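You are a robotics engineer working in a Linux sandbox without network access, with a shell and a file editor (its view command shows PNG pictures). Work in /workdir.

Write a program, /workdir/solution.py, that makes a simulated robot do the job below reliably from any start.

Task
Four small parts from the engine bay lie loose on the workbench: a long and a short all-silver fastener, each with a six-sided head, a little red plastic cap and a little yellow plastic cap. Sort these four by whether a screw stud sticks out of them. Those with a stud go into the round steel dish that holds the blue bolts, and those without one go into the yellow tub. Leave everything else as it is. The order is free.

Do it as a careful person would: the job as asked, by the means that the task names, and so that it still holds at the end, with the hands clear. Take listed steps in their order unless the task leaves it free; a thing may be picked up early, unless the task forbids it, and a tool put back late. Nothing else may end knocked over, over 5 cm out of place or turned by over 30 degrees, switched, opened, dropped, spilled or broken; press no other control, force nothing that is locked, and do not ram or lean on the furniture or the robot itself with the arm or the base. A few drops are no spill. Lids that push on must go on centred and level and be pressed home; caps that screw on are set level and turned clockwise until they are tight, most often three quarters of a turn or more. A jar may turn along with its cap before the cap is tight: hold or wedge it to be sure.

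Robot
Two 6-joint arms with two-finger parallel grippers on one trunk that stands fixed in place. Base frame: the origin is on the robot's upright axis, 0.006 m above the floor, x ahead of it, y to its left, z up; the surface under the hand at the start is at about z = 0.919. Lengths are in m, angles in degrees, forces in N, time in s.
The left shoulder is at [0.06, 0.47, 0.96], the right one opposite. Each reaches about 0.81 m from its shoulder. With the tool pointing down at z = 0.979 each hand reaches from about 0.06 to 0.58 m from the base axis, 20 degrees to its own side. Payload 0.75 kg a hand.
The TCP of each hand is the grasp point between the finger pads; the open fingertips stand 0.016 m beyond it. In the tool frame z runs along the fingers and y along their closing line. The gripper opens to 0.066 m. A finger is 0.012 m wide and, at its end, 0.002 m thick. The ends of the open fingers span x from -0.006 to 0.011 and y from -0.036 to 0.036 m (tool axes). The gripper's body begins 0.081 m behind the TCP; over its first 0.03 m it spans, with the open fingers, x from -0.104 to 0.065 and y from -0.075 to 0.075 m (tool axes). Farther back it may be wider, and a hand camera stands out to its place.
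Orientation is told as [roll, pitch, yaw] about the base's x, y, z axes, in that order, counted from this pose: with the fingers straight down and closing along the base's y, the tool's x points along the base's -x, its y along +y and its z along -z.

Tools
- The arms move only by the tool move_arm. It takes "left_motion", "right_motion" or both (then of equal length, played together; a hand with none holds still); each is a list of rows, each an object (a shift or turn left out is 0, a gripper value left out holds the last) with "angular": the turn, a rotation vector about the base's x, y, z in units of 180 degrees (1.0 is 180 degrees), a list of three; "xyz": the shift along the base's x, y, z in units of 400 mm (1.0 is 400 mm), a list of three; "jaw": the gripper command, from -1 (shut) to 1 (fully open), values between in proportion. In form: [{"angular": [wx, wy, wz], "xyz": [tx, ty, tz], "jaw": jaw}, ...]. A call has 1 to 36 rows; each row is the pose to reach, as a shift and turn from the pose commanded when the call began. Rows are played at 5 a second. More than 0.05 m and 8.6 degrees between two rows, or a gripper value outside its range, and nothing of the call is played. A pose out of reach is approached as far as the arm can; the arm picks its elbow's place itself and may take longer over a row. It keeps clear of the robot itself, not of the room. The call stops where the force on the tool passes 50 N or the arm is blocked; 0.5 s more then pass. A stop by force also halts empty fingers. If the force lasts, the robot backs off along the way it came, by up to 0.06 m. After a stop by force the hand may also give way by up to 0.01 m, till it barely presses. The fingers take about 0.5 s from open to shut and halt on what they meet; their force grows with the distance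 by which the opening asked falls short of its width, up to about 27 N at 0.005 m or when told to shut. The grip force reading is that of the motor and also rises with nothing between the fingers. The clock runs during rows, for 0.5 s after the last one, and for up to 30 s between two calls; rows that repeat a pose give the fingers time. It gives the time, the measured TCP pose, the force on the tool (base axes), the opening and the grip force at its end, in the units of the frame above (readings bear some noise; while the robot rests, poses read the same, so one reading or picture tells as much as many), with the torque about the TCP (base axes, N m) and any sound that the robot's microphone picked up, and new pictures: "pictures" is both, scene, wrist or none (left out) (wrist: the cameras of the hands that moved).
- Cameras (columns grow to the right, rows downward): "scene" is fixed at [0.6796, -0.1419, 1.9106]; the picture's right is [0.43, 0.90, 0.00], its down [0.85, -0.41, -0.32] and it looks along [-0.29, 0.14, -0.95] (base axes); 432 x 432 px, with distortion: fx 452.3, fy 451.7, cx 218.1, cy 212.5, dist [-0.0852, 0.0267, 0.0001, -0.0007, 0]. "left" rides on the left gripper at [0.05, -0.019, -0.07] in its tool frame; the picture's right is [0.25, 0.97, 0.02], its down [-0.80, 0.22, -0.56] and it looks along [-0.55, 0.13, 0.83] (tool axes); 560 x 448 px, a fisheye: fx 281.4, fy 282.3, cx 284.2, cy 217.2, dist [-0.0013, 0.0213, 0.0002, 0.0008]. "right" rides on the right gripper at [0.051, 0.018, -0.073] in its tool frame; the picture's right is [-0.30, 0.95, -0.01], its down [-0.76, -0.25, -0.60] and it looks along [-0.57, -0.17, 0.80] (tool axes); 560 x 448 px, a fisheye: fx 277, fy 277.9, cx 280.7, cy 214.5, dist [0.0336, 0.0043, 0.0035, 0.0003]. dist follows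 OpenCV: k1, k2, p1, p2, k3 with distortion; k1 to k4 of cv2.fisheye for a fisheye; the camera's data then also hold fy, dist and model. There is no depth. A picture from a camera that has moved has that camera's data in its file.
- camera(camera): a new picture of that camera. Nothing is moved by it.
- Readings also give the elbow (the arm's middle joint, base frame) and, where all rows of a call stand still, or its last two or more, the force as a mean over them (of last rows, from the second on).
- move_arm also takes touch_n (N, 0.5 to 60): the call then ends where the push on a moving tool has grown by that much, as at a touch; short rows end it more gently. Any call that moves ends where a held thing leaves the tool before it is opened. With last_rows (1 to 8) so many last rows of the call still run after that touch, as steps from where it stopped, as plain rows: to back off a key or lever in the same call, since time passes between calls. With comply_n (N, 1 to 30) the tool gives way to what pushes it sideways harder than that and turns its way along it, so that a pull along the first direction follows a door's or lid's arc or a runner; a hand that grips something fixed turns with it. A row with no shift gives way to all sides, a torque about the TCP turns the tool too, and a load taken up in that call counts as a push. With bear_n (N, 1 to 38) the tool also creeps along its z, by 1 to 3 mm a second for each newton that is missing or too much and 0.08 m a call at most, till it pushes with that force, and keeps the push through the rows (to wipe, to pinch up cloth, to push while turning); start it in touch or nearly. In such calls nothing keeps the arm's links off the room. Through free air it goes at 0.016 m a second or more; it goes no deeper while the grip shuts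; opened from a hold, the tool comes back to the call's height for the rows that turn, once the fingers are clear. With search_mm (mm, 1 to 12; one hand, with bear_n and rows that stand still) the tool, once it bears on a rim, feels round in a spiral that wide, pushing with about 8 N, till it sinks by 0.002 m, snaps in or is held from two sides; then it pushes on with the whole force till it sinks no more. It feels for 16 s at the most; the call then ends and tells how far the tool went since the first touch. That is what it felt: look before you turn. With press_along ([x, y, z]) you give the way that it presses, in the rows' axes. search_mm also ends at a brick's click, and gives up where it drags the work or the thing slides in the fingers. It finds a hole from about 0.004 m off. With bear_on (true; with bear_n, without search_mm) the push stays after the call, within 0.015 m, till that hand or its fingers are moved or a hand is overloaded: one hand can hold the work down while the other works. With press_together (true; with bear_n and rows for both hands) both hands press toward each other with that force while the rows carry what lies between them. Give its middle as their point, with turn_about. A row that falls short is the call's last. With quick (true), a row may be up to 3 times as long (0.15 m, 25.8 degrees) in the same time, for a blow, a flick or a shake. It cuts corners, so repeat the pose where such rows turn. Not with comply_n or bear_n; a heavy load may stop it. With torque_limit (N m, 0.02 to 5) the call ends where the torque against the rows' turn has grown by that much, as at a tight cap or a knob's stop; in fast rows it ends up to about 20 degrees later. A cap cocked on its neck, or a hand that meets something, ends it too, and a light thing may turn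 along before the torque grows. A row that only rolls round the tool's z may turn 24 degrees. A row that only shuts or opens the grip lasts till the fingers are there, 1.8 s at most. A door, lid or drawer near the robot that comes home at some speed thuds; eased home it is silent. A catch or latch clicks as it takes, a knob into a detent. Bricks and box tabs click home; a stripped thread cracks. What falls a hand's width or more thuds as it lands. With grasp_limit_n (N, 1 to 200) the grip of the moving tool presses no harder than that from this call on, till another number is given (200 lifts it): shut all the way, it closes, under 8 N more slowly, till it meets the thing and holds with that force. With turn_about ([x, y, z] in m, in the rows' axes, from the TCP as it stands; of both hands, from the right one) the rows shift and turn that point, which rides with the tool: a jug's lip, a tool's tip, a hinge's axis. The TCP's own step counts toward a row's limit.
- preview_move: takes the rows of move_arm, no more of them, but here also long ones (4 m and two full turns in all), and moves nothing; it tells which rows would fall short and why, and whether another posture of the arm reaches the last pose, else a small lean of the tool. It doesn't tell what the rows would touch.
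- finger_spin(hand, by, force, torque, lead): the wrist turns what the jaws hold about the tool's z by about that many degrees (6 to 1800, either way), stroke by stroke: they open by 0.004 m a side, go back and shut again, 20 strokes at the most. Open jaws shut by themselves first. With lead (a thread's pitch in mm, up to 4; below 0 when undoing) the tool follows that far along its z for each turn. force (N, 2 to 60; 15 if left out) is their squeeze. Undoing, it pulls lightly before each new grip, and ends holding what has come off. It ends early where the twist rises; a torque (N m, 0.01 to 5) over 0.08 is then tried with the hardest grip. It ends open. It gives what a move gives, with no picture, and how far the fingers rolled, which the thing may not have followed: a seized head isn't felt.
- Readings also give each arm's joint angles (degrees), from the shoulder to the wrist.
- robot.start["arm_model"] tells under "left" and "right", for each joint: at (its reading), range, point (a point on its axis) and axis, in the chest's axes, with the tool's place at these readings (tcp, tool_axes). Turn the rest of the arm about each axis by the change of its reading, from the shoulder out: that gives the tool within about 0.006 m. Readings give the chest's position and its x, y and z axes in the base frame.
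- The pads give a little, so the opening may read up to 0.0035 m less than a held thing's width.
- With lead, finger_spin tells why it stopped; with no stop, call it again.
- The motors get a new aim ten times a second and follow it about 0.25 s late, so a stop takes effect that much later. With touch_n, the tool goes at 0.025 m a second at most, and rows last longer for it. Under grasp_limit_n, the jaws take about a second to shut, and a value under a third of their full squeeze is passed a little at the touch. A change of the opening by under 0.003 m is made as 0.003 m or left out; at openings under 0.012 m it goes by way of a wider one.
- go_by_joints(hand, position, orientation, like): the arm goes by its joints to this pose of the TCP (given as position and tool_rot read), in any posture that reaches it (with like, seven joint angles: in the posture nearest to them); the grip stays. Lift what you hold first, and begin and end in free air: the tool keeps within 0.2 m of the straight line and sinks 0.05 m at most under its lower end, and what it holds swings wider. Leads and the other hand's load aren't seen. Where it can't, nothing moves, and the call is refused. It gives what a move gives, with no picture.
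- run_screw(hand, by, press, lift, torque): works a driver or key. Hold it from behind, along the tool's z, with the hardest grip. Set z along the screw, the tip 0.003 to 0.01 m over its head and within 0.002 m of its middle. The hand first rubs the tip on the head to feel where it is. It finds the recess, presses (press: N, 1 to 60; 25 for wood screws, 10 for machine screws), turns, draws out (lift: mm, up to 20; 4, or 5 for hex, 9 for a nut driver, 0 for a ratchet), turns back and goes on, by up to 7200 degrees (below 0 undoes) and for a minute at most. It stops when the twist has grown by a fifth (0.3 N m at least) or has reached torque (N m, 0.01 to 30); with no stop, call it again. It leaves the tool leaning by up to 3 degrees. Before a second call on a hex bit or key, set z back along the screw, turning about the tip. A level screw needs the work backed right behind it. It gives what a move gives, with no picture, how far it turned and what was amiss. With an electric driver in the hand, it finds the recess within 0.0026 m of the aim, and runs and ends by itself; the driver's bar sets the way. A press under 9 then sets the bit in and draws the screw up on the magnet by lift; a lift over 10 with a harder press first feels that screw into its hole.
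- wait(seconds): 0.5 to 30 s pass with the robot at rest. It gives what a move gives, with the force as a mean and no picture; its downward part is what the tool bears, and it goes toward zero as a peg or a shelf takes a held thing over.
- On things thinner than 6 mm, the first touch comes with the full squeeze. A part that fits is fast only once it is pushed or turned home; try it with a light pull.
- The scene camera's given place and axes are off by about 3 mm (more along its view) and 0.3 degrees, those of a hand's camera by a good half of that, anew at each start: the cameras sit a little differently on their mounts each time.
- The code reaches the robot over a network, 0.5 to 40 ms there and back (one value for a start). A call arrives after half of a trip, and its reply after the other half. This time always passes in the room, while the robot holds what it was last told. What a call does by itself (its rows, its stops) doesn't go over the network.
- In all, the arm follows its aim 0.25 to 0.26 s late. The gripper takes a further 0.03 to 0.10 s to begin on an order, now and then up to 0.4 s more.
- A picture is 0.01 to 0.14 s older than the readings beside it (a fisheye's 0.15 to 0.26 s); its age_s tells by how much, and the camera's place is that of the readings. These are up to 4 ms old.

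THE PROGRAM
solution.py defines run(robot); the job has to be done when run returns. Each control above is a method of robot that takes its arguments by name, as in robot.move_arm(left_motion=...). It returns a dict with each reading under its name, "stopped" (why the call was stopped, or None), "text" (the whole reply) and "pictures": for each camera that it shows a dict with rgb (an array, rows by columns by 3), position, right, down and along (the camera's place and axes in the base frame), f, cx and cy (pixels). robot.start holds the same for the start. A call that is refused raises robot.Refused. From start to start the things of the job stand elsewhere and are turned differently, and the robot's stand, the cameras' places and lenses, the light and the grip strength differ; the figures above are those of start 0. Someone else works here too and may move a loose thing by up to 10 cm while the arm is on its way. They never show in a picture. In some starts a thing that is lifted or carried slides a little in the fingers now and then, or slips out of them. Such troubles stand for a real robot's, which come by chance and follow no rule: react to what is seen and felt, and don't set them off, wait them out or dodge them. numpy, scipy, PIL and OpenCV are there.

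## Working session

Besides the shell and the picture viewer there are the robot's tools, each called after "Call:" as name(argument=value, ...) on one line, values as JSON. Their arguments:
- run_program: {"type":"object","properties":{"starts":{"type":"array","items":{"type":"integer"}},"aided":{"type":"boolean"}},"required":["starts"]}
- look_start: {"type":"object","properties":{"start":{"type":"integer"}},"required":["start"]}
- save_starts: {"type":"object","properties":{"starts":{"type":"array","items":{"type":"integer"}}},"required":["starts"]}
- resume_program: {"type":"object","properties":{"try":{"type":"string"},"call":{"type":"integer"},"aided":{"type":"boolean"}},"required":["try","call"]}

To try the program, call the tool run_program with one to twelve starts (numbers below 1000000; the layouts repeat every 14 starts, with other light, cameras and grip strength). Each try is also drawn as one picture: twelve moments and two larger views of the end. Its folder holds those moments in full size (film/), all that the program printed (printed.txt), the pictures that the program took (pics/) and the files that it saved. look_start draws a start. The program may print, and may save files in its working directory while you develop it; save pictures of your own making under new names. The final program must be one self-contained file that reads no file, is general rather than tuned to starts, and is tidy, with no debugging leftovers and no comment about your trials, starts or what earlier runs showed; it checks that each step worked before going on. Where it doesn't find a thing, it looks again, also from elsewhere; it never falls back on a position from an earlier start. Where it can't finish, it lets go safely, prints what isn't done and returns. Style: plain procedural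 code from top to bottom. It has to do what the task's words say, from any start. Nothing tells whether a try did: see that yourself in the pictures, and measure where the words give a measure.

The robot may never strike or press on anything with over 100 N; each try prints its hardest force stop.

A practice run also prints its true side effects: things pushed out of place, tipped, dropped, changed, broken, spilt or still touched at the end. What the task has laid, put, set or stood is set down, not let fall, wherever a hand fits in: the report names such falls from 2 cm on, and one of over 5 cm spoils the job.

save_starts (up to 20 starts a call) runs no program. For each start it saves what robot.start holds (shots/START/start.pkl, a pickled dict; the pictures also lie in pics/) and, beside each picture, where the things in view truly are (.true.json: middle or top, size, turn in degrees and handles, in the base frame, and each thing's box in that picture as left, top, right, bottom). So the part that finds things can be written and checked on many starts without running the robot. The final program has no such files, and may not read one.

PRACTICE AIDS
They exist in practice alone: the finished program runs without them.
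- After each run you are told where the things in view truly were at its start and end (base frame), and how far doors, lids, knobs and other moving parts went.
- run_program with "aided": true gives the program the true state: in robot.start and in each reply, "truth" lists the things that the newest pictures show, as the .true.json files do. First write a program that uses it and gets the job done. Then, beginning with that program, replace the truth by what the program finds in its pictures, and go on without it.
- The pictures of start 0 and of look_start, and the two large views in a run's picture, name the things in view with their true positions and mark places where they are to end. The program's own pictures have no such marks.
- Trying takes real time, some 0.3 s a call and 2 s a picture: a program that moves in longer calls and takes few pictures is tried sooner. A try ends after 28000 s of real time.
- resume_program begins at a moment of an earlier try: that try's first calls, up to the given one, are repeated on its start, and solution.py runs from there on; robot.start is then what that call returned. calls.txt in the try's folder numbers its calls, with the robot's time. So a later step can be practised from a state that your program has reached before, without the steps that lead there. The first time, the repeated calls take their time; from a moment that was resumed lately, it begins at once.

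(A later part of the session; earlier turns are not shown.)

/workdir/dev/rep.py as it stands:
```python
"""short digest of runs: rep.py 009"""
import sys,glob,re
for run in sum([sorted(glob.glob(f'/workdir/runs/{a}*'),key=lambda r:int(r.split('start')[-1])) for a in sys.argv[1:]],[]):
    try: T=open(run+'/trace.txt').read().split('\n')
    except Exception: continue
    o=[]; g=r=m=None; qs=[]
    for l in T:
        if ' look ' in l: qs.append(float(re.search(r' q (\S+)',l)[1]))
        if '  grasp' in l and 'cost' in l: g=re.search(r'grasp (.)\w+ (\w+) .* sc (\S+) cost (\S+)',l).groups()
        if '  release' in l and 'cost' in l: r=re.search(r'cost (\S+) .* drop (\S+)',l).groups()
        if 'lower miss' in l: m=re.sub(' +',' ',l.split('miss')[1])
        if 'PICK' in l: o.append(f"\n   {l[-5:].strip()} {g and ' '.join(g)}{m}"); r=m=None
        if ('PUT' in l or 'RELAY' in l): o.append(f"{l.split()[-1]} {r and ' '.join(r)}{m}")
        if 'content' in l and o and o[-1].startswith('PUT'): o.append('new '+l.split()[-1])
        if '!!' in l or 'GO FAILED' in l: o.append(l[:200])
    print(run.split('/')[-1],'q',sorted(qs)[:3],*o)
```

```bash
cd /workdir && python dev/rep.py 010
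```

```text
010_start28 q [0.62, 0.75, 0.81] 
   True l cap 0.98 0.00 [-0.1 -0.7 -0.6] PUT 1.29 2.1 [-0.3 -0. 0. ] new 143 
   True l cap 0.93 1.10 [ 0.6 -0.3 -1.5] PUT 3.16 4.1 [ 0.5 0.8 -1. ] new 994 
   True r bolt 0.89 0.73 [-0.1 0.1 -0.4] PUT 1.03 -0.1 [-0.6 0.7 -1.4] new 547 
   True r bolt 0.87 0.86 [ 0.5 -1.5 -0.5] PUT 1.61 0.5 [-0.2 -0.2 -0.5] new 489
010_start29 q [0.75, 0.76, 0.76] 
   True r cap 0.98 0.00 [-0.6 -0.5 -0.7] PUT 3.38 5.8None RELAY 0.00 0.0 [-0.6 -1.7 -0.9] 
   True r cap 0.98 0.00 [ 0. -0.4 0.2] PUT 3.82 6.6 [-0.6 -0.7 -1.5] new 856 
   True r cap 0.98 0.00 [-0.1 -1. -1.8] PUT 3.86 7.6 [ 0.5 -0.6 -2.9] new 822 
   True r bolt 0.80 0.33 [ 1.9 -0.5 -0.2] PUT 3.05 5.5 [-1. 1.1 -1. ] new 339 
   True r bolt 0.84 0.28 [-0.9 -1.5 -1.3] PUT 3.08 6.2 [ 0.8 -1.1 0.4] new 487
010_start30 q [0.82, 0.84, 0.85] 
   True r cap 0.95 0.62 [-1. -0.4 -0.5] PUT 5.49 12.6 [0.5 0.9 0.4] new 315 
   True r cap 0.98 0.02 [-0.1 0.4 -1.3] PUT 6.41 13.7 [-0.5 0.3 -0. ] new 795 
   True l bolt 0.90 0.17 [ 0.4 -0.2 0.1] PUT 1.55 1.4 [-0.5 -0.7 -0.7] new 313 
   True l bolt 0.90 0.13 [-0.5 1.4 0.2] PUT 3.58 7.7 [-0.4 -0.5 0.3] new 536
010_start31 q [0.0, 0.0, 0.0] 
   True r cap 0.98 0.00 [-0.8 -1. -1.1] PUT 2.77 4.5 [ 0.6 -0.5 0.5] new 831 
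   True r cap 0.95 0.62 [ 0.3 0.7 -0.2] PUT 3.79 7.5 [-0.4 -0.1 -0.3] new 442 
   True l bolt 0.89 0.09 [ 0.2 -0.6 3.4] PUT 0.75 0.0 [0.6 0.2 1.1] 
   False r bolt 0.89 0.43 [0.6 0.2 1.1] 
   False r bolt 0.83 0.41None [ 274.2 #166]   !! stopped in row 7 (left hand): the force on the tool passed its limit at 50 N (the readings are from after the stop); the commanded pose is now the measured one ['stops so far: 1, th [ 275.8 #167]   GO FAILED [ 280.5 #170]   !! None ['stops so far: 1, the hardest at 50 N'] [ 281.7 #171]   !! None ['stops so far: 1, the hardest at 50 N'] [ 283.2 #172]   !! None ['stops so far: 1, the hardest at 50 N'] [ 286.0 #175]   !! None ['stops so far: 1, the hardest at 50 N'] [ 287.6 #176]   !! stopped in row 4 (left hand): the force on the tool passed its limit at 56 N (the readings are from after the stop); the commanded pose is now the measured one ['stops so far: 2, th [ 289.1 #177]   GO FAILED [ 292.1 #180]   !! None ['stops so far: 2, the hardest at 56 N'] [ 293.1 #181]   !! None ['stops so far: 2, the hardest at 56 N'] [ 294.2 #182]   !! None ['stops so far: 2, the hardest at 56 N'] [ 296.4 #183]   !! None ['stops so far: 2, the hardest at 56 N'] [ 302.0 #186]   !! None ['stops so far: 2, the hardest at 56 N'] [ 305.6 #187]   !! None ['stops so far: 2, the hardest at 56 N'] [ 310.9 #190]   !! None ['stops so far: 2, the hardest at 56 N'] [ 312.0 #191]   !! None ['stops so far: 2, the hardest at 56 N'] [ 316.7 #192]   !! None ['stops so far: 2, the hardest at 56 N'] [ 323.2 #195]   !! None ['stops so far: 2, the hardest at 56 N'] [ 327.2 #196]   !! None ['stops so far: 2, the hardest at 56 N'] [ 330.1 #199]   !! None ['stops so far: 2, the hardest at 56 N'] [ 333.3 #202]   !! None ['stops so far: 2, the hardest at 56 N'] [ 337.1 #205]   !! None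 ['stops so far: 2, the hardest at 56 N'] [ 342.5 #208]   !! None ['stops so far: 2, the hardest at 56 N'] [ 343.6 #209]   !! None ['stops so far: 2, the hardest at 56 N'] [ 348.6 #210]   !! None ['stops so far: 2, the hardest at 56 N'] [ 351.8 #213]   !! stopped in row 5 (left hand): the force on the tool passed its limit at 50 N (the readings are from after the stop); the commanded pose is now the measured one ['stops so far: 3, th [ 353.3 #214]   GO FAILED [ 356.7 #215]   !! None ['stops so far: 3, the hardest at 56 N'] [ 361.6 #218]   !! None ['stops so far: 3, the hardest at 56 N'] [ 362.5 #219]   !! None ['stops so far: 3, the hardest at 56 N'] [ 363.6 #220]   !! None ['stops so far: 3, the hardest at 56 N'] [ 364.8 #221]   !! None ['stops so far: 3, the hardest at 56 N'] [ 368.3 #224]   !! stopped in row 5 (left hand): the force on the tool passed its limit at 50 N (the readings are from after the stop); the commanded pose is now the measured one ['stops so far: 4, th [ 369.8 #225]   GO FAILED [ 372.8 #226]   !! None ['stops so far: 4, the hardest at 56 N'] [ 377.3 #229]   !! None ['stops so far: 4, the hardest at 56 N'] [ 378.1 #230]   !! None ['stops so far: 4, the hardest at 56 N'] [ 379.2 #231]   !! None ['stops so far: 4, the hardest at 56 N'] [ 380.6 #232]   !! stopped in row 5 (left hand): the force on the tool passed its limit at 50 N (the readings are from after the stop); the commanded pose is now the measured one ['stops so far: 5, th [ 382.1 #233]   GO FAILED [ 385.0 #236]   !! None ['stops so far: 5, the hardest at 56 N'] [ 386.1 #237]   !! None ['stops so far: 5, the hardest at 56 N'] [ 388.0 #238]   !! None ['stops so far: 5, the hardest at 56 N'] [ 393.0 #241]   !! None ['stops so far: 5, the hardest at 56 N'] [ 395.4 #242]   !! None ['stops so far: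 5, the hardest at 56 N'] [ 399.3 #245]   !! None ['stops so far: 5, the hardest at 56 N'] [ 400.4 #246]   !! None ['stops so far: 5, the hardest at 56 N'] [ 402.9 #247]   !! None ['stops so far: 5, the hardest at 56 N'] [ 405.9 #250]   !! None ['stops so far: 5, the hardest at 56 N'] [ 407.7 #251]   !! None ['stops so far: 5, the hardest at 56 N'] [ 410.7 #254]   !! None ['stops so far: 5, the hardest at 56 N'] [ 412.4 #255]   !! None ['stops so far: 5, the hardest at 56 N'] [ 415.3 #258]   !! None ['stops so far: 5, the hardest at 56 N'] [ 417.1 #259]   !! None ['stops so far: 5, the hardest at 56 N'] [ 420.5 #262]   !! None ['stops so far: 5, the hardest at 56 N'] [ 423.5 #263]   !! None ['stops so far: 5, the hardest at 56 N'] [ 426.8 #266]   !! None ['stops so far: 5, the hardest at 56 N'] [ 428.6 #267]   !! None ['stops so far: 5, the hardest at 56 N'] [ 431.7 #270]   !! None ['stops so far: 5, the hardest at 56 N'] [ 433.7 #271]   !! None ['stops so far: 5, the hardest at 56 N'] [ 437.4 #274]   !! None ['stops so far: 5, the hardest at 56 N'] [ 439.3 #275]   !! None ['stops so far: 5, the hardest at 56 N'] [ 442.6 #278]   !! None ['stops so far: 5, the hardest at 56 N'] [ 444.4 #279]   !! None ['stops so far: 5, the hardest at 56 N'] [ 448.5 #282]   !! None ['stops so far: 5, the hardest at 56 N'] [ 449.6 #283]   !! None ['stops so far: 5, the hardest at 56 N'] [ 453.1 #286]   !! None ['stops so far: 5, the hardest at 56 N'] [ 454.9 #287]   !! None ['stops so far: 5, the hardest at 56 N'] [ 458.4 #290]   !! None ['stops so far: 5, the hardest at 56 N'] [ 461.1 #291]   !! None ['stops so far: 5, the hardest at 56 N'] [ 464.3 #294]   !! None ['stops so far: 5, the hardest at 56 N'] [ 466.6 #295]   !! None ['stops so far: 5, the hardest at 56 N'] [ 469.4 #298]   !! None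 ['stops so far: 5, the hardest at 56 N'] [ 473.3 #299]   !! None ['stops so far: 5, the hardest at 56 N'] [ 476.7 #302]   !! None ['stops so far: 5, the hardest at 56 N'] [ 480.3 #305]   !! None ['stops so far: 5, the hardest at 56 N'] [ 484.8 #308]   !! None ['stops so far: 5, the hardest at 56 N'] [ 486.7 #309]   !! None ['stops so far: 5, the hardest at 56 N'] [ 490.3 #312]   !! None ['stops so far: 5, the hardest at 56 N'] [ 493.2 #313]   !! None ['stops so far: 5, the hardest at 56 N'] [ 497.7 #316]   !! None ['stops so far: 5, the hardest at 56 N'] [ 501.5 #319]   !! None ['stops so far: 5, the hardest at 56 N'] [ 505.8 #322]   !! None ['stops so far: 5, the hardest at 56 N'] [ 511.0 #325]   !! None ['stops so far: 5, the hardest at 56 N'] [ 515.3 #328]   !! None ['stops so far: 5, the hardest at 56 N'] [ 520.6 #331]   !! None ['stops so far: 5, the hardest at 56 N'] [ 526.0 #334]   !! None ['stops so far: 5, the hardest at 56 N'] [ 530.0 #337]   !! None ['stops so far: 5, the hardest at 56 N'] [ 535.7 #340]   !! None ['stops so far: 5, the hardest at 56 N'] [ 540.7 #343]   !! None ['stops so far: 5, the hardest at 56 N'] [ 545.1 #346]   !! None ['stops so far: 5, the hardest at 56 N'] [ 548.5 #349]   !! None ['stops so far: 5, the hardest at 56 N'] [ 552.2 #352]   !! None ['stops so far: 5, the hardest at 56 N'] [ 556.7 #355]   !! None ['stops so far: 5, the hardest at 56 N'] [ 560.5 #358]   !! None ['stops so far: 5, the hardest at 56 N'] [ 567.4 #361]   !! None ['stops so far: 5, the hardest at 56 N'] [ 568.3 #362]   !! None ['stops so far: 5, the hardest at 56 N'] [ 572.0 #365]   !! None ['stops so far: 5, the hardest at 56 N'] [ 575.7 #368]   !! None ['stops so far: 5, the hardest at 56 N'] [ 579.2 #371]   !! None ['stops so far: 5, the hardest at 56 N'] [ 582.9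 #374]   !! None ['stops so far: 5, the hardest at 56 N'] [ 586.2 #377]   !! None ['stops so far: 5, the hardest at 56 N'] [ 589.5 #380]   !! None ['stops so far: 5, the hardest at 56 N'] [ 592.6 #383]   !! None ['stops so far: 5, the hardest at 56 N'] [ 595.5 #386]   !! None ['stops so far: 5, the hardest at 56 N'] [ 600.6 #389]   !! None ['stops so far: 5, the hardest at 56 N'] [ 605.3 #390]   !! None ['stops so far: 5, the hardest at 56 N'] [ 612.0 #393]   !! None ['stops so far: 5, the hardest at 56 N'] [ 615.5 #394]   !! None ['stops so far: 5, the hardest at 56 N'] [ 620.0 #397]   !! None ['stops so far: 5, the hardest at 56 N'] [ 623.1 #400]   !! None ['stops so far: 5, the hardest at 56 N'] [ 627.9 #403]   !! None ['stops so far: 5, the hardest at 56 N'] [ 630.8 #406]   !! None ['stops so far: 5, the hardest at 56 N'] [ 633.8 #409]   !! None ['stops so far: 5, the hardest at 56 N'] [ 634.8 #410]   !! None ['stops so far: 5, the hardest at 56 N'] [ 639.5 #413]   !! None ['stops so far: 5, the hardest at 56 N'] [ 643.2 #416]   !! None ['stops so far: 5, the hardest at 56 N'] [ 646.8 #419]   !! stopped in row 3 (left hand): the force on the tool passed its limit at 50 N (the readings are from after the stop); the commanded pose is now the measured one ['stops so far: 6, th [ 648.4 #420]   GO FAILED [ 653.4 #423]   !! None ['stops so far: 6, the hardest at 56 N'] [ 656.4 #424]   !! None ['stops so far: 6, the hardest at 56 N'] 
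   False l bolt 0.75 0.22None [ 662.1 #427]   !! None ['stops so far: 6, the hardest at 56 N'] [ 668.0 #430]   !! None ['stops so far: 6, the hardest at 56 N'] [ 672.6 #433]   !! None ['stops so far: 6, the hardest at 56 N'] [ 676.2 #436]   !! stopped in row 4 (left hand): the force on the tool passed its limit at 50 N (the readings are from after the stop); the commanded pose is now the measured one ['stops so far: 7, th [ 677.8 #437]   GO FAILED [ 682.3 #438]   !! None ['stops so far: 7, the hardest at 56 N'] [ 692.1 #441]   !! None ['stops so far: 7, the hardest at 56 N'] [ 692.9 #442]   !! None ['stops so far: 7, the hardest at 56 N'] [ 695.0 #443]   !! None ['stops so far: 7, the hardest at 56 N'] 
   False r bolt 0.77 0.41None [ 701.7 #446]   !! None ['stops so far: 7, the hardest at 56 N'] [ 707.4 #449]   !! None ['stops so far: 7, the hardest at 56 N'] [ 712.0 #452]   !! None ['stops so far: 7, the hardest at 56 N'] [ 715.7 #455]   !! None ['stops so far: 7, the hardest at 56 N'] [ 720.9 #458]   !! None ['stops so far: 7, the hardest at 56 N'] [ 724.6 #461]   !! None ['stops so far: 7, the hardest at 56 N'] [ 730.9 #464]   !! None ['stops so far: 7, the hardest at 56 N'] [ 734.9 #465]   !! None ['stops so far: 7, the hardest at 56 N'] [ 738.4 #468]   !! None ['stops so far: 7, the hardest at 56 N'] [ 744.9 #471]   !! None ['stops so far: 7, the hardest at 56 N'] [ 746.5 #472]   !! None ['stops so far: 7, the hardest at 56 N'] [ 747.5 #473]   !! None ['stops so far: 7, the hardest at 56 N'] [ 751.7 #476]   !! None ['stops so far: 7, the hardest at 56 N'] [ 757.5 #479]   !! None ['stops so far: 7, the hardest at 56 N'] [ 761.3 #482]   !! stopped in row 4 (left hand): the force on the tool passed its limit at 66 N (the readings are from after the stop); the commanded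 pose is now the measured one ['stops so far: 8, th [ 762.8 #483]   GO FAILED [ 767.5 #484]   !! None ['stops so far: 8, the hardest at 66 N'] [ 773.8 #487]   !! None ['stops so far: 8, the hardest at 66 N'] [ 774.5 #488]   !! None ['stops so far: 8, the hardest at 66 N'] [ 775.6 #489]   !! stopped in row 3 (left hand): the force on the tool passed its limit at 50 N (the readings are from after the stop); the commanded pose is now the measured one ['stops so far: 9, th [ 777.1 #490]   GO FAILED [ 781.0 #493]   !! None ['stops so far: 9, the hardest at 66 N'] [ 784.8 #494]   !! None ['stops so far: 9, the hardest at 66 N'] [ 789.3 #495]   !! None ['stops so far: 9, the hardest at 66 N'] [ 792.6 #498]   !! None ['stops so far: 9, the hardest at 66 N'] [ 796.3 #501]   !! None ['stops so far: 9, the hardest at 66 N'] [ 801.8 #504]   !! None ['stops so far: 9, the hardest at 66 N'] [ 806.2 #505]   !! None ['stops so far: 9, the hardest at 66 N'] [ 809.5 #508]   !! None ['stops so far: 9, the hardest at 66 N'] [ 813.3 #511]   !! None ['stops so far: 9, the hardest at 66 N'] [ 816.4 #514]   !! stopped in row 4 (left hand): the force on the tool passed its limit at 62 N (the readings are from after the stop); the commanded pose is now the measured one ['stops so far: 10, t [ 818.0 #515]   GO FAILED [ 822.5 #516]   !! None ['stops so far: 10, the hardest at 66 N'] [ 825.3 #519]   !! None ['stops so far: 10, the hardest at 66 N'] [ 826.5 #520]   !! stopped in row 3 (left hand): the force on the tool passed its limit at 61 N (the readings are from after the stop); the commanded pose is now the measured one ['stops so far: 11, t [ 828.0 #521]   GO FAILED [ 829.5 #522]   !! None ['stops so far: 11, the hardest at 66 N'] [ 832.4 #525]   !! None ['stops so far: 11, the hardest at 66 N']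 [ 833.2 #526]   !! None ['stops so far: 11, the hardest at 66 N'] [ 833.9 #527]   !! None ['stops so far: 11, the hardest at 66 N'] [ 834.6 #528]   !! None ['stops so far: 11, the hardest at 66 N'] [ 835.4 #529]   !! None ['stops so far: 11, the hardest at 66 N'] [ 836.5 #530]   !! stopped in row 3 (left hand): the force on the tool passed its limit at 65 N (the readings are from after the stop); the commanded pose is now the measured one ['stops so far: 12, t [ 838.0 #531]   GO FAILED [ 840.6 #532]   !! None ['stops so far: 12, the hardest at 66 N'] [ 846.6 #535]   !! None ['stops so far: 12, the hardest at 66 N'] [ 847.5 #536]   !! None ['stops so far: 12, the hardest at 66 N'] [ 848.2 #537]   !! None ['stops so far: 12, the hardest at 66 N'] [ 849.1 #538]   !! None ['stops so far: 12, the hardest at 66 N'] [ 849.8 #539]   !! None ['stops so far: 12, the hardest at 66 N'] [ 851.0 #540]   !! stopped in row 4 (left hand): the force on the tool passed its limit at 50 N (the readings are from after the stop); the commanded pose is now the measured one ['stops so far: 13, t [ 852.5 #541]   GO FAILED [ 855.8 #544]   !! None ['stops so far: 13, the hardest at 66 N'] [ 856.6 #545]   !! None ['stops so far: 13, the hardest at 66 N'] [ 857.7 #546]   !! stopped in row 3 (left hand): the force on the tool passed its limit at 69 N (the readings are from after the stop); the commanded pose is now the measured one ['stops so far: 14, t [ 859.2 #547]   GO FAILED [ 862.6 #550]   !! None ['stops so far: 14, the hardest at 69 N'] [ 864.2 #551]   !! None ['stops so far: 14, the hardest at 69 N'] [ 868.0 #554]   !! None ['stops so far: 14, the hardest at 69 N'] [ 871.6 #557]   !! None ['stops so far: 14, the hardest at 69 N'] [ 875.2 #560]   !! None ['stops so far: 14, the hardest at 69 N']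 [ 881.3 #563]   !! None ['stops so far: 14, the hardest at 69 N'] [ 884.9 #564]   !! None ['stops so far: 14, the hardest at 69 N'] [ 890.2 #567]   !! None ['stops so far: 14, the hardest at 69 N'] [ 895.3 #568]   !! None ['stops so far: 14, the hardest at 69 N'] [ 902.2 #571]   !! None ['stops so far: 14, the hardest at 69 N'] [ 905.6 #572]   !! None ['stops so far: 14, the hardest at 69 N'] [ 910.5 #575]   !! None ['stops so far: 14, the hardest at 69 N'] [ 913.9 #576]   !! None ['stops so far: 14, the hardest at 69 N'] [ 918.0 #579]   !! None ['stops so far: 14, the hardest at 69 N'] [ 923.0 #582]   !! None ['stops so far: 14, the hardest at 69 N'] [ 927.8 #585]   !! None ['stops so far: 14, the hardest at 69 N'] [ 930.5 #586]   !! None ['stops so far: 14, the hardest at 69 N'] [ 934.9 #589]   !! None ['stops so far: 14, the hardest at 69 N'] [ 937.9 #590]   !! None ['stops so far: 14, the hardest at 69 N'] [ 941.0 #593]   !! None ['stops so far: 14, the hardest at 69 N'] [ 945.4 #596]   !! None ['stops so far: 14, the hardest at 69 N'] [ 949.4 #599]   !! None ['stops so far: 14, the hardest at 69 N'] [ 951.6 #600]   !! None ['stops so far: 14, the hardest at 69 N'] [ 955.4 #603]   !! None ['stops so far: 14, the hardest at 69 N'] [ 958.3 #604]   !! None ['stops so far: 14, the hardest at 69 N'] [ 961.9 #607]   !! None ['stops so far: 14, the hardest at 69 N'] [ 965.1 #610]   !! None ['stops so far: 14, the hardest at 69 N'] [ 968.7 #613]   !! None ['stops so far: 14, the hardest at 69 N'] [ 969.6 #614]   !! None ['stops so far: 14, the hardest at 69 N'] [ 973.1 #617]   !! None ['stops so far: 14, the hardest at 69 N'] [ 976.6 #620]   !! None ['stops so far: 14, the hardest at 69 N'] [ 980.3 #623]   !! None ['stops so far: 14, the hardest at 69 N'] [ 987.2 #626]   !!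 None ['stops so far: 14, the hardest at 69 N'] [ 988.0 #627]   !! None ['stops so far: 14, the hardest at 69 N'] [ 994.4 #630]   !! None ['stops so far: 14, the hardest at 69 N'] [ 999.2 #631]   !! None ['stops so far: 14, the hardest at 69 N'] [1010.0 #634]   !! None ['stops so far: 14, the hardest at 69 N'] [1014.8 #635]   !! None ['stops so far: 14, the hardest at 69 N'] [1018.3 #638]   !! None ['stops so far: 14, the hardest at 69 N'] [1019.0 #639]   !! None ['stops so far: 14, the hardest at 69 N'] [1022.6 #642]   !! None ['stops so far: 14, the hardest at 69 N'] [1023.6 #643]   !! None ['stops so far: 14, the hardest at 69 N'] [1024.3 #644]   !! None ['stops so far: 14, the hardest at 69 N'] [1025.2 #645]   !! None ['stops so far: 14, the hardest at 69 N'] [1026.0 #646]   !! None ['stops so far: 14, the hardest at 69 N'] [1026.7 #647]   !! None ['stops so far: 14, the hardest at 69 N'] [1027.5 #648]   !! None ['stops so far: 14, the hardest at 69 N'] [1028.2 #649]   !! None ['stops so far: 14, the hardest at 69 N'] [1028.9 #650]   !! None ['stops so far: 14, the hardest at 69 N'] [1030.3 #651]   !! None ['stops so far: 14, the hardest at 69 N'] [1031.8 #652]   !! None ['stops so far: 14, the hardest at 69 N'] [1032.5 #653]   !! None ['stops so far: 14, the hardest at 69 N'] 
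< truncated 1285 characters >14, the hardest at 69 N'] [1058.5 #677]   !! None ['stops so far: 14, the hardest at 69 N'] [1059.2 #678]   !! None ['stops so far: 14, the hardest at 69 N'] RELAY 0.15 0.0 [-0.3 0.8 1. ] [1060.7 #679]   !! None ['stops so far: 14, the hardest at 69 N'] [1062.2 #680]   !! None ['stops so far: 14, the hardest at 69 N'] [1068.4 #683]   !! None ['stops so far: 14, the hardest at 69 N'] [1074.8 #686]   !! None ['stops so far: 14, the hardest at 69 N'] [1078.8 #689]   !! None ['stops so far: 14, the hardest at 69 N'] [1083.4 #694]   !! None ['stops so far: 14, the hardest at 69 N'] [1086.6 #697]   !! None ['stops so far: 14, the hardest at 69 N'] [1087.5 #698]   !! None ['stops so far: 14, the hardest at 69 N'] [1088.3 #699]   !! None ['stops so far: 14, the hardest at 69 N'] [1089.0 #700]   !! None ['stops so far: 14, the hardest at 69 N'] [1089.8 #701]   !! None ['stops so far: 14, the hardest at 69 N'] [1090.5 #702]   !! None ['stops so far: 14, the hardest at 69 N'] [1091.2 #703]   !! None ['stops so far: 14, the hardest at 69 N'] [1092.0 #704]   !! None ['stops so far: 14, the hardest at 69 N'] [1092.7 #705]   !! None ['stops so far: 14, the hardest at 69 N'] [1094.0 #706]   !! None ['stops so far: 14, the hardest at 69 N'] [1095.6 #707]   !! None ['stops so far: 14, the hardest at 69 N'] [1096.3 #708]   !! None ['stops so far: 14, the hardest at 69 N'] 
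   True l bolt 0.89 0.00 [-0.1 -0.3 2.8] [1098.5 #709]   !! None ['stops so far: 14, the hardest at 69 N'] [1101.1 #712]   !! None ['stops so far: 14, the hardest at 69 N'] [1103.3 #715]   !! None ['stops so far: 14, the hardest at 69 N'] [1104.0 #716]   !! None ['stops so far: 14, the hardest at 69 N'] [1104.9 #717]   !! None ['stops so far: 14, the hardest at 69 N'] [1105.6 #718]   !! None ['stops so far: 14, the hardest at 69 N'] [1106.3 #719]   !! None ['stops so far: 14, the hardest at 69 N'] [1107.1 #720]   !! None ['stops so far: 14, the hardest at 69 N'] [1107.8 #721]   !! None ['stops so far: 14, the hardest at 69 N'] [1108.5 #722]   !! None ['stops so far: 14, the hardest at 69 N'] [1109.3 #723]   !! None ['stops so far: 14, the hardest at 69 N'] [1110.6 #724]   !! None ['stops so far: 14, the hardest at 69 N'] [1111.8 #725]   !! None ['stops so far: 14, the hardest at 69 N'] [1113.1 #726]   !! None ['stops so far: 14, the hardest at 69 N'] PUT 0.00 0.0 [ 0.6 -0.5 0.5] [1114.6 #727]   !! None ['stops so far: 14, the hardest at 69 N'] [1115.6 #728]   !! None ['stops so far: 14, the hardest at 69 N'] [1121.0 #731]   !! None ['stops so far: 14, the hardest at 69 N'] [1127.1 #734]   !! None ['stops so far: 14, the hardest at 69 N'] [1132.6 #737]   !! None ['stops so far: 14, the hardest at 69 N'] [1136.9 #738]   !! None ['stops so far: 14, the hardest at 69 N'] [1140.4 #741]   !! None ['stops so far: 14, the hardest at 69 N'] [1143.4 #744]   !! None ['stops so far: 14, the hardest at 69 N'] [1149.3 #747]   !! None ['stops so far: 14, the hardest at 69 N'] [1153.8 #748]   !! None ['stops so far: 14, the hardest at 69 N'] [1157.0 #751]   !! None ['stops so far: 14, the hardest at 69 N'] [1165.6 #756]   !! None ['stops so far: 14, the hardest at 69 N'] [1169.8 #757]   !!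 None ['stops so far: 14, the hardest at 69 N'] [1175.5 #760]   !! None ['stops so far: 14, the hardest at 69 N'] [1179.5 #761]   !! None ['stops so far: 14, the hardest at 69 N'] [1183.0 #764]   !! None ['stops so far: 14, the hardest at 69 N'] [1188.9 #767]   !! None ['stops so far: 14, the hardest at 69 N'] [1193.2 #768]   !! None ['stops so far: 14, the hardest at 69 N'] [1197.1 #771]   !! None ['stops so far: 14, the hardest at 69 N'] [1203.3 #774]   !! None ['stops so far: 14, the hardest at 69 N'] [1207.6 #775]   !! None ['stops so far: 14, the hardest at 69 N'] [1211.6 #778]   !! None ['stops so far: 14, the hardest at 69 N'] [1216.7 #781]   !! None ['stops so far: 14, the hardest at 69 N'] [1220.7 #782]   !! None ['stops so far: 14, the hardest at 69 N'] [1225.2 #785]   !! None ['stops so far: 14, the hardest at 69 N'] [1232.1 #788]   !! None ['stops so far: 14, the hardest at 69 N'] [1235.2 #789]   !! None ['stops so far: 14, the hardest at 69 N'] [1238.3 #792]   !! None ['stops so far: 14, the hardest at 69 N'] [1242.5 #795]   !! None ['stops so far: 14, the hardest at 69 N'] [1247.3 #796]   !! None ['stops so far: 14, the hardest at 69 N'] [1251.9 #799]   !! None ['stops so far: 14, the hardest at 69 N'] [1255.3 #802]   !! None ['stops so far: 14, the hardest at 69 N'] [1258.5 #805]   !! None ['stops so far: 14, the hardest at 69 N'] [1263.8 #808]   !! None ['stops so far: 14, the hardest at 69 N'] [1266.0 #809]   !! None ['stops so far: 14, the hardest at 69 N'] [1269.6 #812]   !! None ['stops so far: 14, the hardest at 69 N'] [1272.0 #813]   !! None ['stops so far: 14, the hardest at 69 N'] [1275.5 #816]   !! None ['stops so far: 14, the hardest at 69 N'] [1278.7 #819]   !! None ['stops so far: 14, the hardest at 69 N'] [1282.7 #822]   !! None ['stops so far: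 14, the hardest at 69 N'] [1286.2 #825]   !! None ['stops so far: 14, the hardest at 69 N'] [1289.5 #828]   !! None ['stops so far: 14, the hardest at 69 N'] [1292.9 #831]   !! None ['stops so far: 14, the hardest at 69 N'] [1297.3 #834]   !! None ['stops so far: 14, the hardest at 69 N'] [1301.0 #837]   !! None ['stops so far: 14, the hardest at 69 N'] [1305.8 #838]   !! None ['stops so far: 14, the hardest at 69 N'] [1309.0 #841]   !! None ['stops so far: 14, the hardest at 69 N'] [1317.2 #846]   !! None ['stops so far: 14, the hardest at 69 N'] [1321.7 #847]   !! None ['stops so far: 14, the hardest at 69 N'] [1328.2 #850]   !! None ['stops so far: 14, the hardest at 69 N'] [1332.6 #851]   !! None ['stops so far: 14, the hardest at 69 N'] [1336.2 #854]   !! None ['stops so far: 14, the hardest at 69 N'] [1343.0 #857]   !! None ['stops so far: 14, the hardest at 69 N'] [1347.5 #858]   !! None ['stops so far: 14, the hardest at 69 N'] [1353.6 #861]   !! None ['stops so far: 14, the hardest at 69 N'] [1358.0 #862]   !! None ['stops so far: 14, the hardest at 69 N'] [1362.1 #865]   !! None ['stops so far: 14, the hardest at 69 N'] [1368.7 #868]   !! None ['stops so far: 14, the hardest at 69 N'] [1373.7 #869]   !! None ['stops so far: 14, the hardest at 69 N'] [1378.3 #872]   !! None ['stops so far: 14, the hardest at 69 N'] [1382.5 #875]   !! None ['stops so far: 14, the hardest at 69 N'] [1388.5 #878]   !! None ['stops so far: 14, the hardest at 69 N'] [1392.4 #879]   !! None ['stops so far: 14, the hardest at 69 N'] [1398.1 #882]   !! None ['stops so far: 14, the hardest at 69 N'] [1402.0 #883]   !! None ['stops so far: 14, the hardest at 69 N'] [1407.8 #886]   !! None ['stops so far: 14, the hardest at 69 N'] [1412.2 #887]   !! None ['stops so far: 14, the hardest at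 69 N'] [1418.1 #890]   !! None ['stops so far: 14, the hardest at 69 N'] [1422.9 #891]   !! None ['stops so far: 14, the hardest at 69 N'] [1427.7 #894]   !! None ['stops so far: 14, the hardest at 69 N'] [1431.3 #897]   !! None ['stops so far: 14, the hardest at 69 N'] [1434.6 #900]   !! None ['stops so far: 14, the hardest at 69 N'] [1438.4 #903]   !! None ['stops so far: 14, the hardest at 69 N'] [1444.9 #906]   !! None ['stops so far: 14, the hardest at 69 N'] [1448.8 #907]   !! None ['stops so far: 14, the hardest at 69 N'] [1454.4 #910]   !! None ['stops so far: 14, the hardest at 69 N'] [1458.7 #911]   !! None ['stops so far: 14, the hardest at 69 N'] [1462.4 #914]   !! None ['stops so far: 14, the hardest at 69 N'] [1465.9 #917]   !! None ['stops so far: 14, the hardest at 69 N'] [1470.4 #920]   !! None ['stops so far: 14, the hardest at 69 N'] [1474.2 #923]   !! None ['stops so far: 14, the hardest at 69 N'] [1477.5 #926]   !! None ['stops so far: 14, the hardest at 69 N'] [1481.0 #929]   !! None ['stops so far: 14, the hardest at 69 N'] [1484.4 #932]   !! None ['stops so far: 14, the hardest at 69 N'] [1488.2 #935]   !! None ['stops so far: 14, the hardest at 69 N'] [1494.2 #938]   !! None ['stops so far: 14, the hardest at 69 N']
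010_start32 q [0.68, 0.76, 0.76] 
   True r cap 0.99 0.00 [-0.1 -2. -2. ] PUT 2.25 3.5 [ 0.3 -0.2 -0.5] new 771 
   True r cap 0.94 0.84 [ 0.9 1.1 -0.3] PUT 2.66 5.0 [ 1.6 0.2 -1. ] new 462 
   True l bolt 0.85 0.19 [ 1. -1.1 -0.8] PUT 2.48 3.7 [-0.2 -1. 0.1] new 578 
   True r bolt 0.90 1.07 [0.5 0.4 0.4] RELAY 0.43 0.5 [ 0.7 -0.6 0.5] 
   True r bolt 0.85 0.16 [ 0.7 0.1 -0.4] RELAY 0.67 1.2 [ 0.3 -0.8 -1.2] 
   True r bolt 0.86 0.16 [ 0.4 0.4 -0.3] RELAY 0.67 1.2 [1.3 0.6 0.5] 
   True l bolt 0.88 1.42 [0.9 0.2 1.9] PUT 2.59 2.8 [ 0.3 -1.3 0.3] new 371
010_start33 q [0.69, 0.69, 0.7] 
   True r cap 0.98 0.00 [-0.3 -0.4 -0.6] PUT 3.62 5.4 [-0.3 -0.3 -2.4] new 897 
   True r cap 0.98 0.00 [-0.9 -0.4 -0.8] PUT 3.39 5.3 [ 0.1 -0.2 -0.9] new 433 
   True r bolt 0.82 0.29 [-1.3 -0.6 0.1] RELAY 0.28 -0.0 [ 1.4 0.1 -0.4] 
   True l bolt 0.91 0.40 [ 1.2 -0.1 -0.1] PUT 1.10 -0.1 [ 0.5 1.4 -2.2] new 607 
   True r bolt 0.81 13.74 [-0.5 -0.2 0. ] RELAY 0.24 -0.1 [ 0.8 -0.3 -0. ] 
   True l bolt 0.90 0.39 [-0.3 -0.4 -0.4] PUT 1.42 1.1 [0.5 0.2 0.3] new 387
010_start34 q [0.79, 0.81, 0.82] 
   True r cap 0.98 0.00 [-0.2 -0.2 -1.7] PUT 1.59 2.4 [-0.6 -2. -2.5] new 824 
   True r cap 0.97 0.15 [0.8 1.6 0. ] PUT 2.14 1.8 [ 0.2 0.1 -1.6] new 540 
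   True r bolt 0.89 0.09 [0.5 0.3 2.9] PUT 0.73 -0.0 [1.4 0.1 0.3] new 507 
   True r bolt 0.79 2.20 [-0.8 -0.4 1.2] PUT 2.14 4.0 [-0.5 0.4 -0.5] new 407
010_start35 q [0.71, 0.74, 0.74] 
   True r cap 0.99 0.00 [ 0.4 -0.5 -1.9] PUT 3.44 6.0 [-0.5 -0.6 -0.5] new 654 
   True r cap 0.91 0.27 [ 0.2 -1.5 -5.3] PUT 3.26 3.9 [ 0.3 0.1 -0.9] new 461 
   True r bolt 0.86 0.11 [ 0.3 -1.6 -0.6] PUT 2.38 2.8 [-0.3 0.4 -1.5] new 385 
   True l bolt 0.79 2.30 [-0.4 -1.2 -0.7] PUT 2.27 4.3 [-0.4 2.1 -0.5] new 208
010_start36 q [0.65, 0.66, 0.67] 
   True r cap 0.99 0.00 [ 0.3 0.1 -2.1] PUT 3.90 7.3 [-0.1 -0.5 -0.4] new 834 
   True r cap 0.98 0.02 [-0.9 -0. 0.2] PUT 6.93 20.3 [-0.3 -0.3 -0.1] new 762 
   True r bolt 0.83 0.06 [-0.4 -0. 0.5] RELAY 1.12 2.9 [-1. -0.5 -1.3] 
   True r bolt 0.88 0.16 [-0.3 0.5 0.1] RELAY 0.16 0.0 [-0.4 0.7 0.4] 
   True r bolt 0.88 0.16 [-0.8 -0.8 -1. ] RELAY 0.16 0.0 [-0.4 0. 0.6] 
   True r bolt 0.88 0.16 [0.6 0. 0.4] RELAY 0.16 0.0 [ 0.5 0.2 -1.8] 
   True r bolt 0.88 0.16 [0.2 0.5 0.5] RELAY 0.16 0.0 [-0.3 0.4 -2.1] 
   True r bolt 0.88 0.16 [-1.2 0.4 -1.1] RELAY 0.16 0.0 [-0.5 0. -3.1] 
   True r bolt 0.87 0.16 [ 1.7 -0.3 -0. ] RELAY 0.16 0.0 [-0.4 -0.3 -0.8] 
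   True r bolt 0.88 0.16 [-0.2 -0.5 -0.3] RELAY 0.16 0.0 [ 0.6 -0.2 0.1] 
   True r bolt 0.88 0.16 [ 0.2 0.6 -1.9] RELAY 0.16 0.0 [ 0.6 -0.9 -0.7] 
   True r bolt 0.87 0.16 [ 0.4 0.5 -1.6] RELAY 0.16 0.0 [ 0. -0. -0.7] 
   True r bolt 0.87 0.16 [-0.9 0.6 0.3] RELAY 0.16 0.0 [-0.7 0.4 0.1] 
   True r bolt 0.88 0.16 [-0.2 0.8 -1.1] RELAY 0.16 0.0 [-0.3 -0.2 -1. ] 
   True r bolt 0.88 0.16 [-0.5 -0.4 0.1] RELAY 0.16 0.0 [-0.4 0.7 -1.5] 
   True r bolt 0.88 0.16 [ 0.5 -1. -1.4] RELAY 0.16 0.0 [-1.3 -0.1 -0.6] 
   True r bolt 0.90 0.16 [-0.7 -0.5 -0.6] RELAY 0.16 0.0 [-1. 1.2 0.2] 
   True r bolt 0.87 0.16 [-0.6 1. -0.1] RELAY 0.16 0.0 [-1.9 0.4 0.5]
010_start37 q [0.73, 0.74, 0.76] 
   True r cap 0.99 0.00 [ 0.1 -0.6 0.4] PUT 5.23 11.4 [-0.3 -0.9 -0.2] new 774 
   True r cap 0.98 0.00 [-1.1 -0.7 -3.4] PUT 5.05 9.7 [0.3 0.8 0.2] new 595 
   True r bolt 0.88 0.00 [-0. -0.6 -0.2] RELAY 0.00 0.0 [ 0.3 -0.8 -1.4] 
   True l bolt 0.85 0.13 [-1. 0.3 -0.8] PUT 0.53 0.0 [-0.3 -0.1 -0.3] new 287 
   True l bolt 0.88 0.24 [-1.3 0.6 -1.7] PUT 3.76 7.6 [ 0.8 -0.1 0.2] new 299
```

```bash
cd /workdir && cat dev/trace.py && cat dev/rep.py && cat dev/build.sh && wc -l src/*.py && ls runs | tail -30
```

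```text
# ======== practice wrapper
import pickle as _pk, time as _tm, traceback as _tb
_LOG=[]; _TR=[]; _ST={'clock':0,'truth':{}}
np.set_printoptions(precision=1,suppress=True,linewidth=200)
def _t(*a): _TR.append(f"[{_ST['clock']:6.1f} #{_ST.get('n',0)}] "+' '.join(str(x) for x in a))
class _Robot:
    def __init__(s,r): s.r=r; s.start=r.start; s.Refused=r.Refused
    def __getattr__(s,k):
        def f(**kw):
            r=getattr(s.r,k)(**kw); _ST['n']=_ST.get('n',0)+1; _ST['clock']=r.get('clock',_ST['clock'])
            if k=='camera':
                _ST['reply']=r
                for t in r.get('truth',[]) or []:
                    o=_ST['truth'].get(t['name']); _ST['truth'][t['name']]=t
                    if o and 'blue' not in t['name'] and 'centre' in t and np.linalg.norm(np.subtract(o['centre'],t['centre']))>0.004: _t('  TRUTH moved',t['name'],o['centre'],'->',t['centre'],'tilt',t.get('tilt'))
            if k=='move_arm':
                ex=[l for l in r['text'].split('\n') if l and not l.startswith(('left','right','clock','chest'))]
                if ex or r['stopped']: _t('  !!',r['stopped'],ex)
            return r
        return f
def _pt(p): return None if p is None else f"{p['kind']} {p['centre']*1000} yaw {np.degrees(p['yaw']):.0f} size {1000*p.get('length',p.get('radius')):.1f} sc {p['score']:.2f}"
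def _ax(a): return Rotation.from_matrix(a@FINGERS_DOWN).as_euler('ZYX',degrees=True).round()
def _wrap(name,after):
    if name not in globals(): return
    f=globals()[name]
    def g(*a,**k):
        t0=_tm.process_time(); r=f(*a,**k); _ST['dt']=_tm.process_time()-t0; after(r,*a,**k); return r
    globals()[name]=g
def _small(v): return dict(v,rgb=v['rgb'].clip(0,255).astype(np.uint8)) if v['model']=='fisheye' else v
def _state(b): return dict(vessels={k:dict(v) for k,v in b.get('vessels',{}).items()},z=b['z'],truth=dict(_ST['truth']),n=_ST.get('n'))
def _a_look(v,robot,arm,b):
    _LOG.append(dict(view=_small(v),arm=dict(arm),q=_ST['q'],by=_tb.extract_stack()[-4].name+'/'+_tb.extract_stack()[-3].name,**_state(b))); _t('look',len(_LOG)-1,arm['hand'],'at',(true_pose(arm)[0]-b['z']*UP)*1000,f"q {_ST['q']:.2f}",'shift',arm['shift']*1000,'twist',np.degrees(arm['twist']),'gap',arm['gap'],{k:str(x['centre']*1000) for k,x in b['vessels'].items()},f"{_ST['dt']:.1f}s"); _t('  known',[_pt(p) for p in b['parts']])
_wrap('align',lambda r,*a:_ST.update(q=r[1]))
_wrap('look',_a_look)
_wrap('survey',lambda v,r,a,b:(_LOG.append(dict(view=b['scene'],by='scene',**_state(b))),_t('scene',len(_LOG)-1,{k:v['centre']*1000 for k,v in b['vessels'].items()})))
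_wrap('move',lambda r,robot,arm,p,R:_t('    move',arm['hand'],p*1000,_ax(R),'miss',(true_pose(arm)[0]-p)*1000,np.degrees(turn_between(R,true_pose(arm)[1])),f"slack {arm['slack']*1000:.0f} gap",arm['gap']))
_wrap('go',lambda r,*a,**k:r or _t('  GO FAILED'))
_wrap('lower',lambda r,*a,**k:_t('lower miss',r*1000 if r is not None else None))
_wrap('set_gap',lambda r,robot,arm,g,*a,**k:_t('  gap asked',round(g*1000,1),'got',arm['gap']*1000))
_wrap('note_content',lambda r,b,v,x:_t('  content',x['name'],'new mm2',round(r*1e6)))
_wrap('plan_grasp',lambda r,b,p,h,*a,**k:_t('  grasp',h,_pt(p),r and f"cost {r['cost']:.2f} {_ax(r['axes'])} width {r['width']*1000:.1f}",f"{_ST['dt']:.1f}s"))
_wrap('plan_release',lambda r,b,g,h,*a,**k:_t('  release',h,r and f"cost {r['cost']:.2f} {_ax(r['axes'])} spot {r['spot']*1000} drop {r.get('drop',0)*1000:.1f}",f"{_ST['dt']:.1f}s"))
_wrap('measure_vessel',lambda _,b,v,r:_t('  vessel',(r['name'],r['centre']*1000,round(r['radius']*1000,1),round(r['height']*1000,1))))
_wrap('pick',lambda r,*a,**k:_t('PICK',bool(r)))
_wrap('put_in_vessel',lambda r,*a,**k:_t('PUT'))
_wrap('put_on_bench',lambda r,*a,**k:_t('RELAY'))
_wrap('search',lambda r,*a,**k:_t('SEARCH',_pt(r)))
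_run=run
def run(robot):
    for t in robot.start.get('truth',[]) or []: _ST['truth'][t['name']]=t
    try: _run(_Robot(robot))
    except Exception: _t(_tb.format_exc()); print(_tb.format_exc()[-600:])
    open('trace.txt','w').write('\n'.join(_TR)+'\n'); _pk.dump(_LOG,open('views.pkl','wb'))
    print('calls',_ST.get('n'),'looks',len(_LOG),'clock',_ST['clock'],'picks',''.join('+' if 'True' in l else '-' for l in _TR if 'PICK' in l),'relays',sum('RELAY' in l for l in _TR),'stops',sum('!!' in l for l in _TR))
"""short digest of runs: rep.py 009"""
import sys,glob,re
for run in sum([sorted(glob.glob(f'/workdir/runs/{a}*'),key=lambda r:int(r.split('start')[-1])) for a in sys.argv[1:]],[]):
    try: T=open(run+'/trace.txt').read().split('\n')
    except Exception: continue
    o=[]; g=r=m=None; qs=[]
    for l in T:
        if ' look ' in l: qs.append(float(re.search(r' q (\S+)',l)[1]))
        if '  grasp' in l and 'cost' in l: g=re.search(r'grasp (.)\w+ (\w+) .* sc (\S+) cost (\S+)',l).groups()
        if '  release' in l and 'cost' in l: r=re.search(r'cost (\S+) .* drop (\S+)',l).groups()
        if 'lower miss' in l: m=re.sub(' +',' ',l.split('miss')[1])
        if 'PICK' in l: o.append(f"\n   {l[-5:].strip()} {g and ' '.join(g)}{m}"); r=m=None
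        if ('PUT' in l or 'RELAY' in l): o.append(f"{l.split()[-1]} {r and ' '.join(r)}{m}")
        if 'content' in l and o and o[-1].startswith('PUT'): o.append('new '+l.split()[-1])
        if '!!' in l or 'GO FAILED' in l: o.append(l[:200])
    print(run.split('/')[-1],'q',sorted(qs)[:3],*o)
#!/bin/bash
# build.sh [extra files appended for practice]
cd /workdir; cat src/*.py > dev/sol.py; cat src/*.py "$@" > solution.py
   41 src/a_head.py
  110 src/b_pictures.py
  140 src/c_locate.py
   98 src/d_shapes.py
  246 src/e_things.py
  180 src/f_plan.py
  190 src/g_motion.py
  226 src/h_job.py
 1231 total
006_start1
006_start2
006_start3
006_start4
006_start5
006_start7
006_start8
007_start0
007_start5
008_start2
008_start4
008_start5
008_start9
009_start10
009_start11
009_start12
009_start13
009_start18
009_start19
009_start6
010_start28
010_start29
010_start30
010_start31
010_start32
010_start33
010_start34
010_start35
010_start36
010_start37
```

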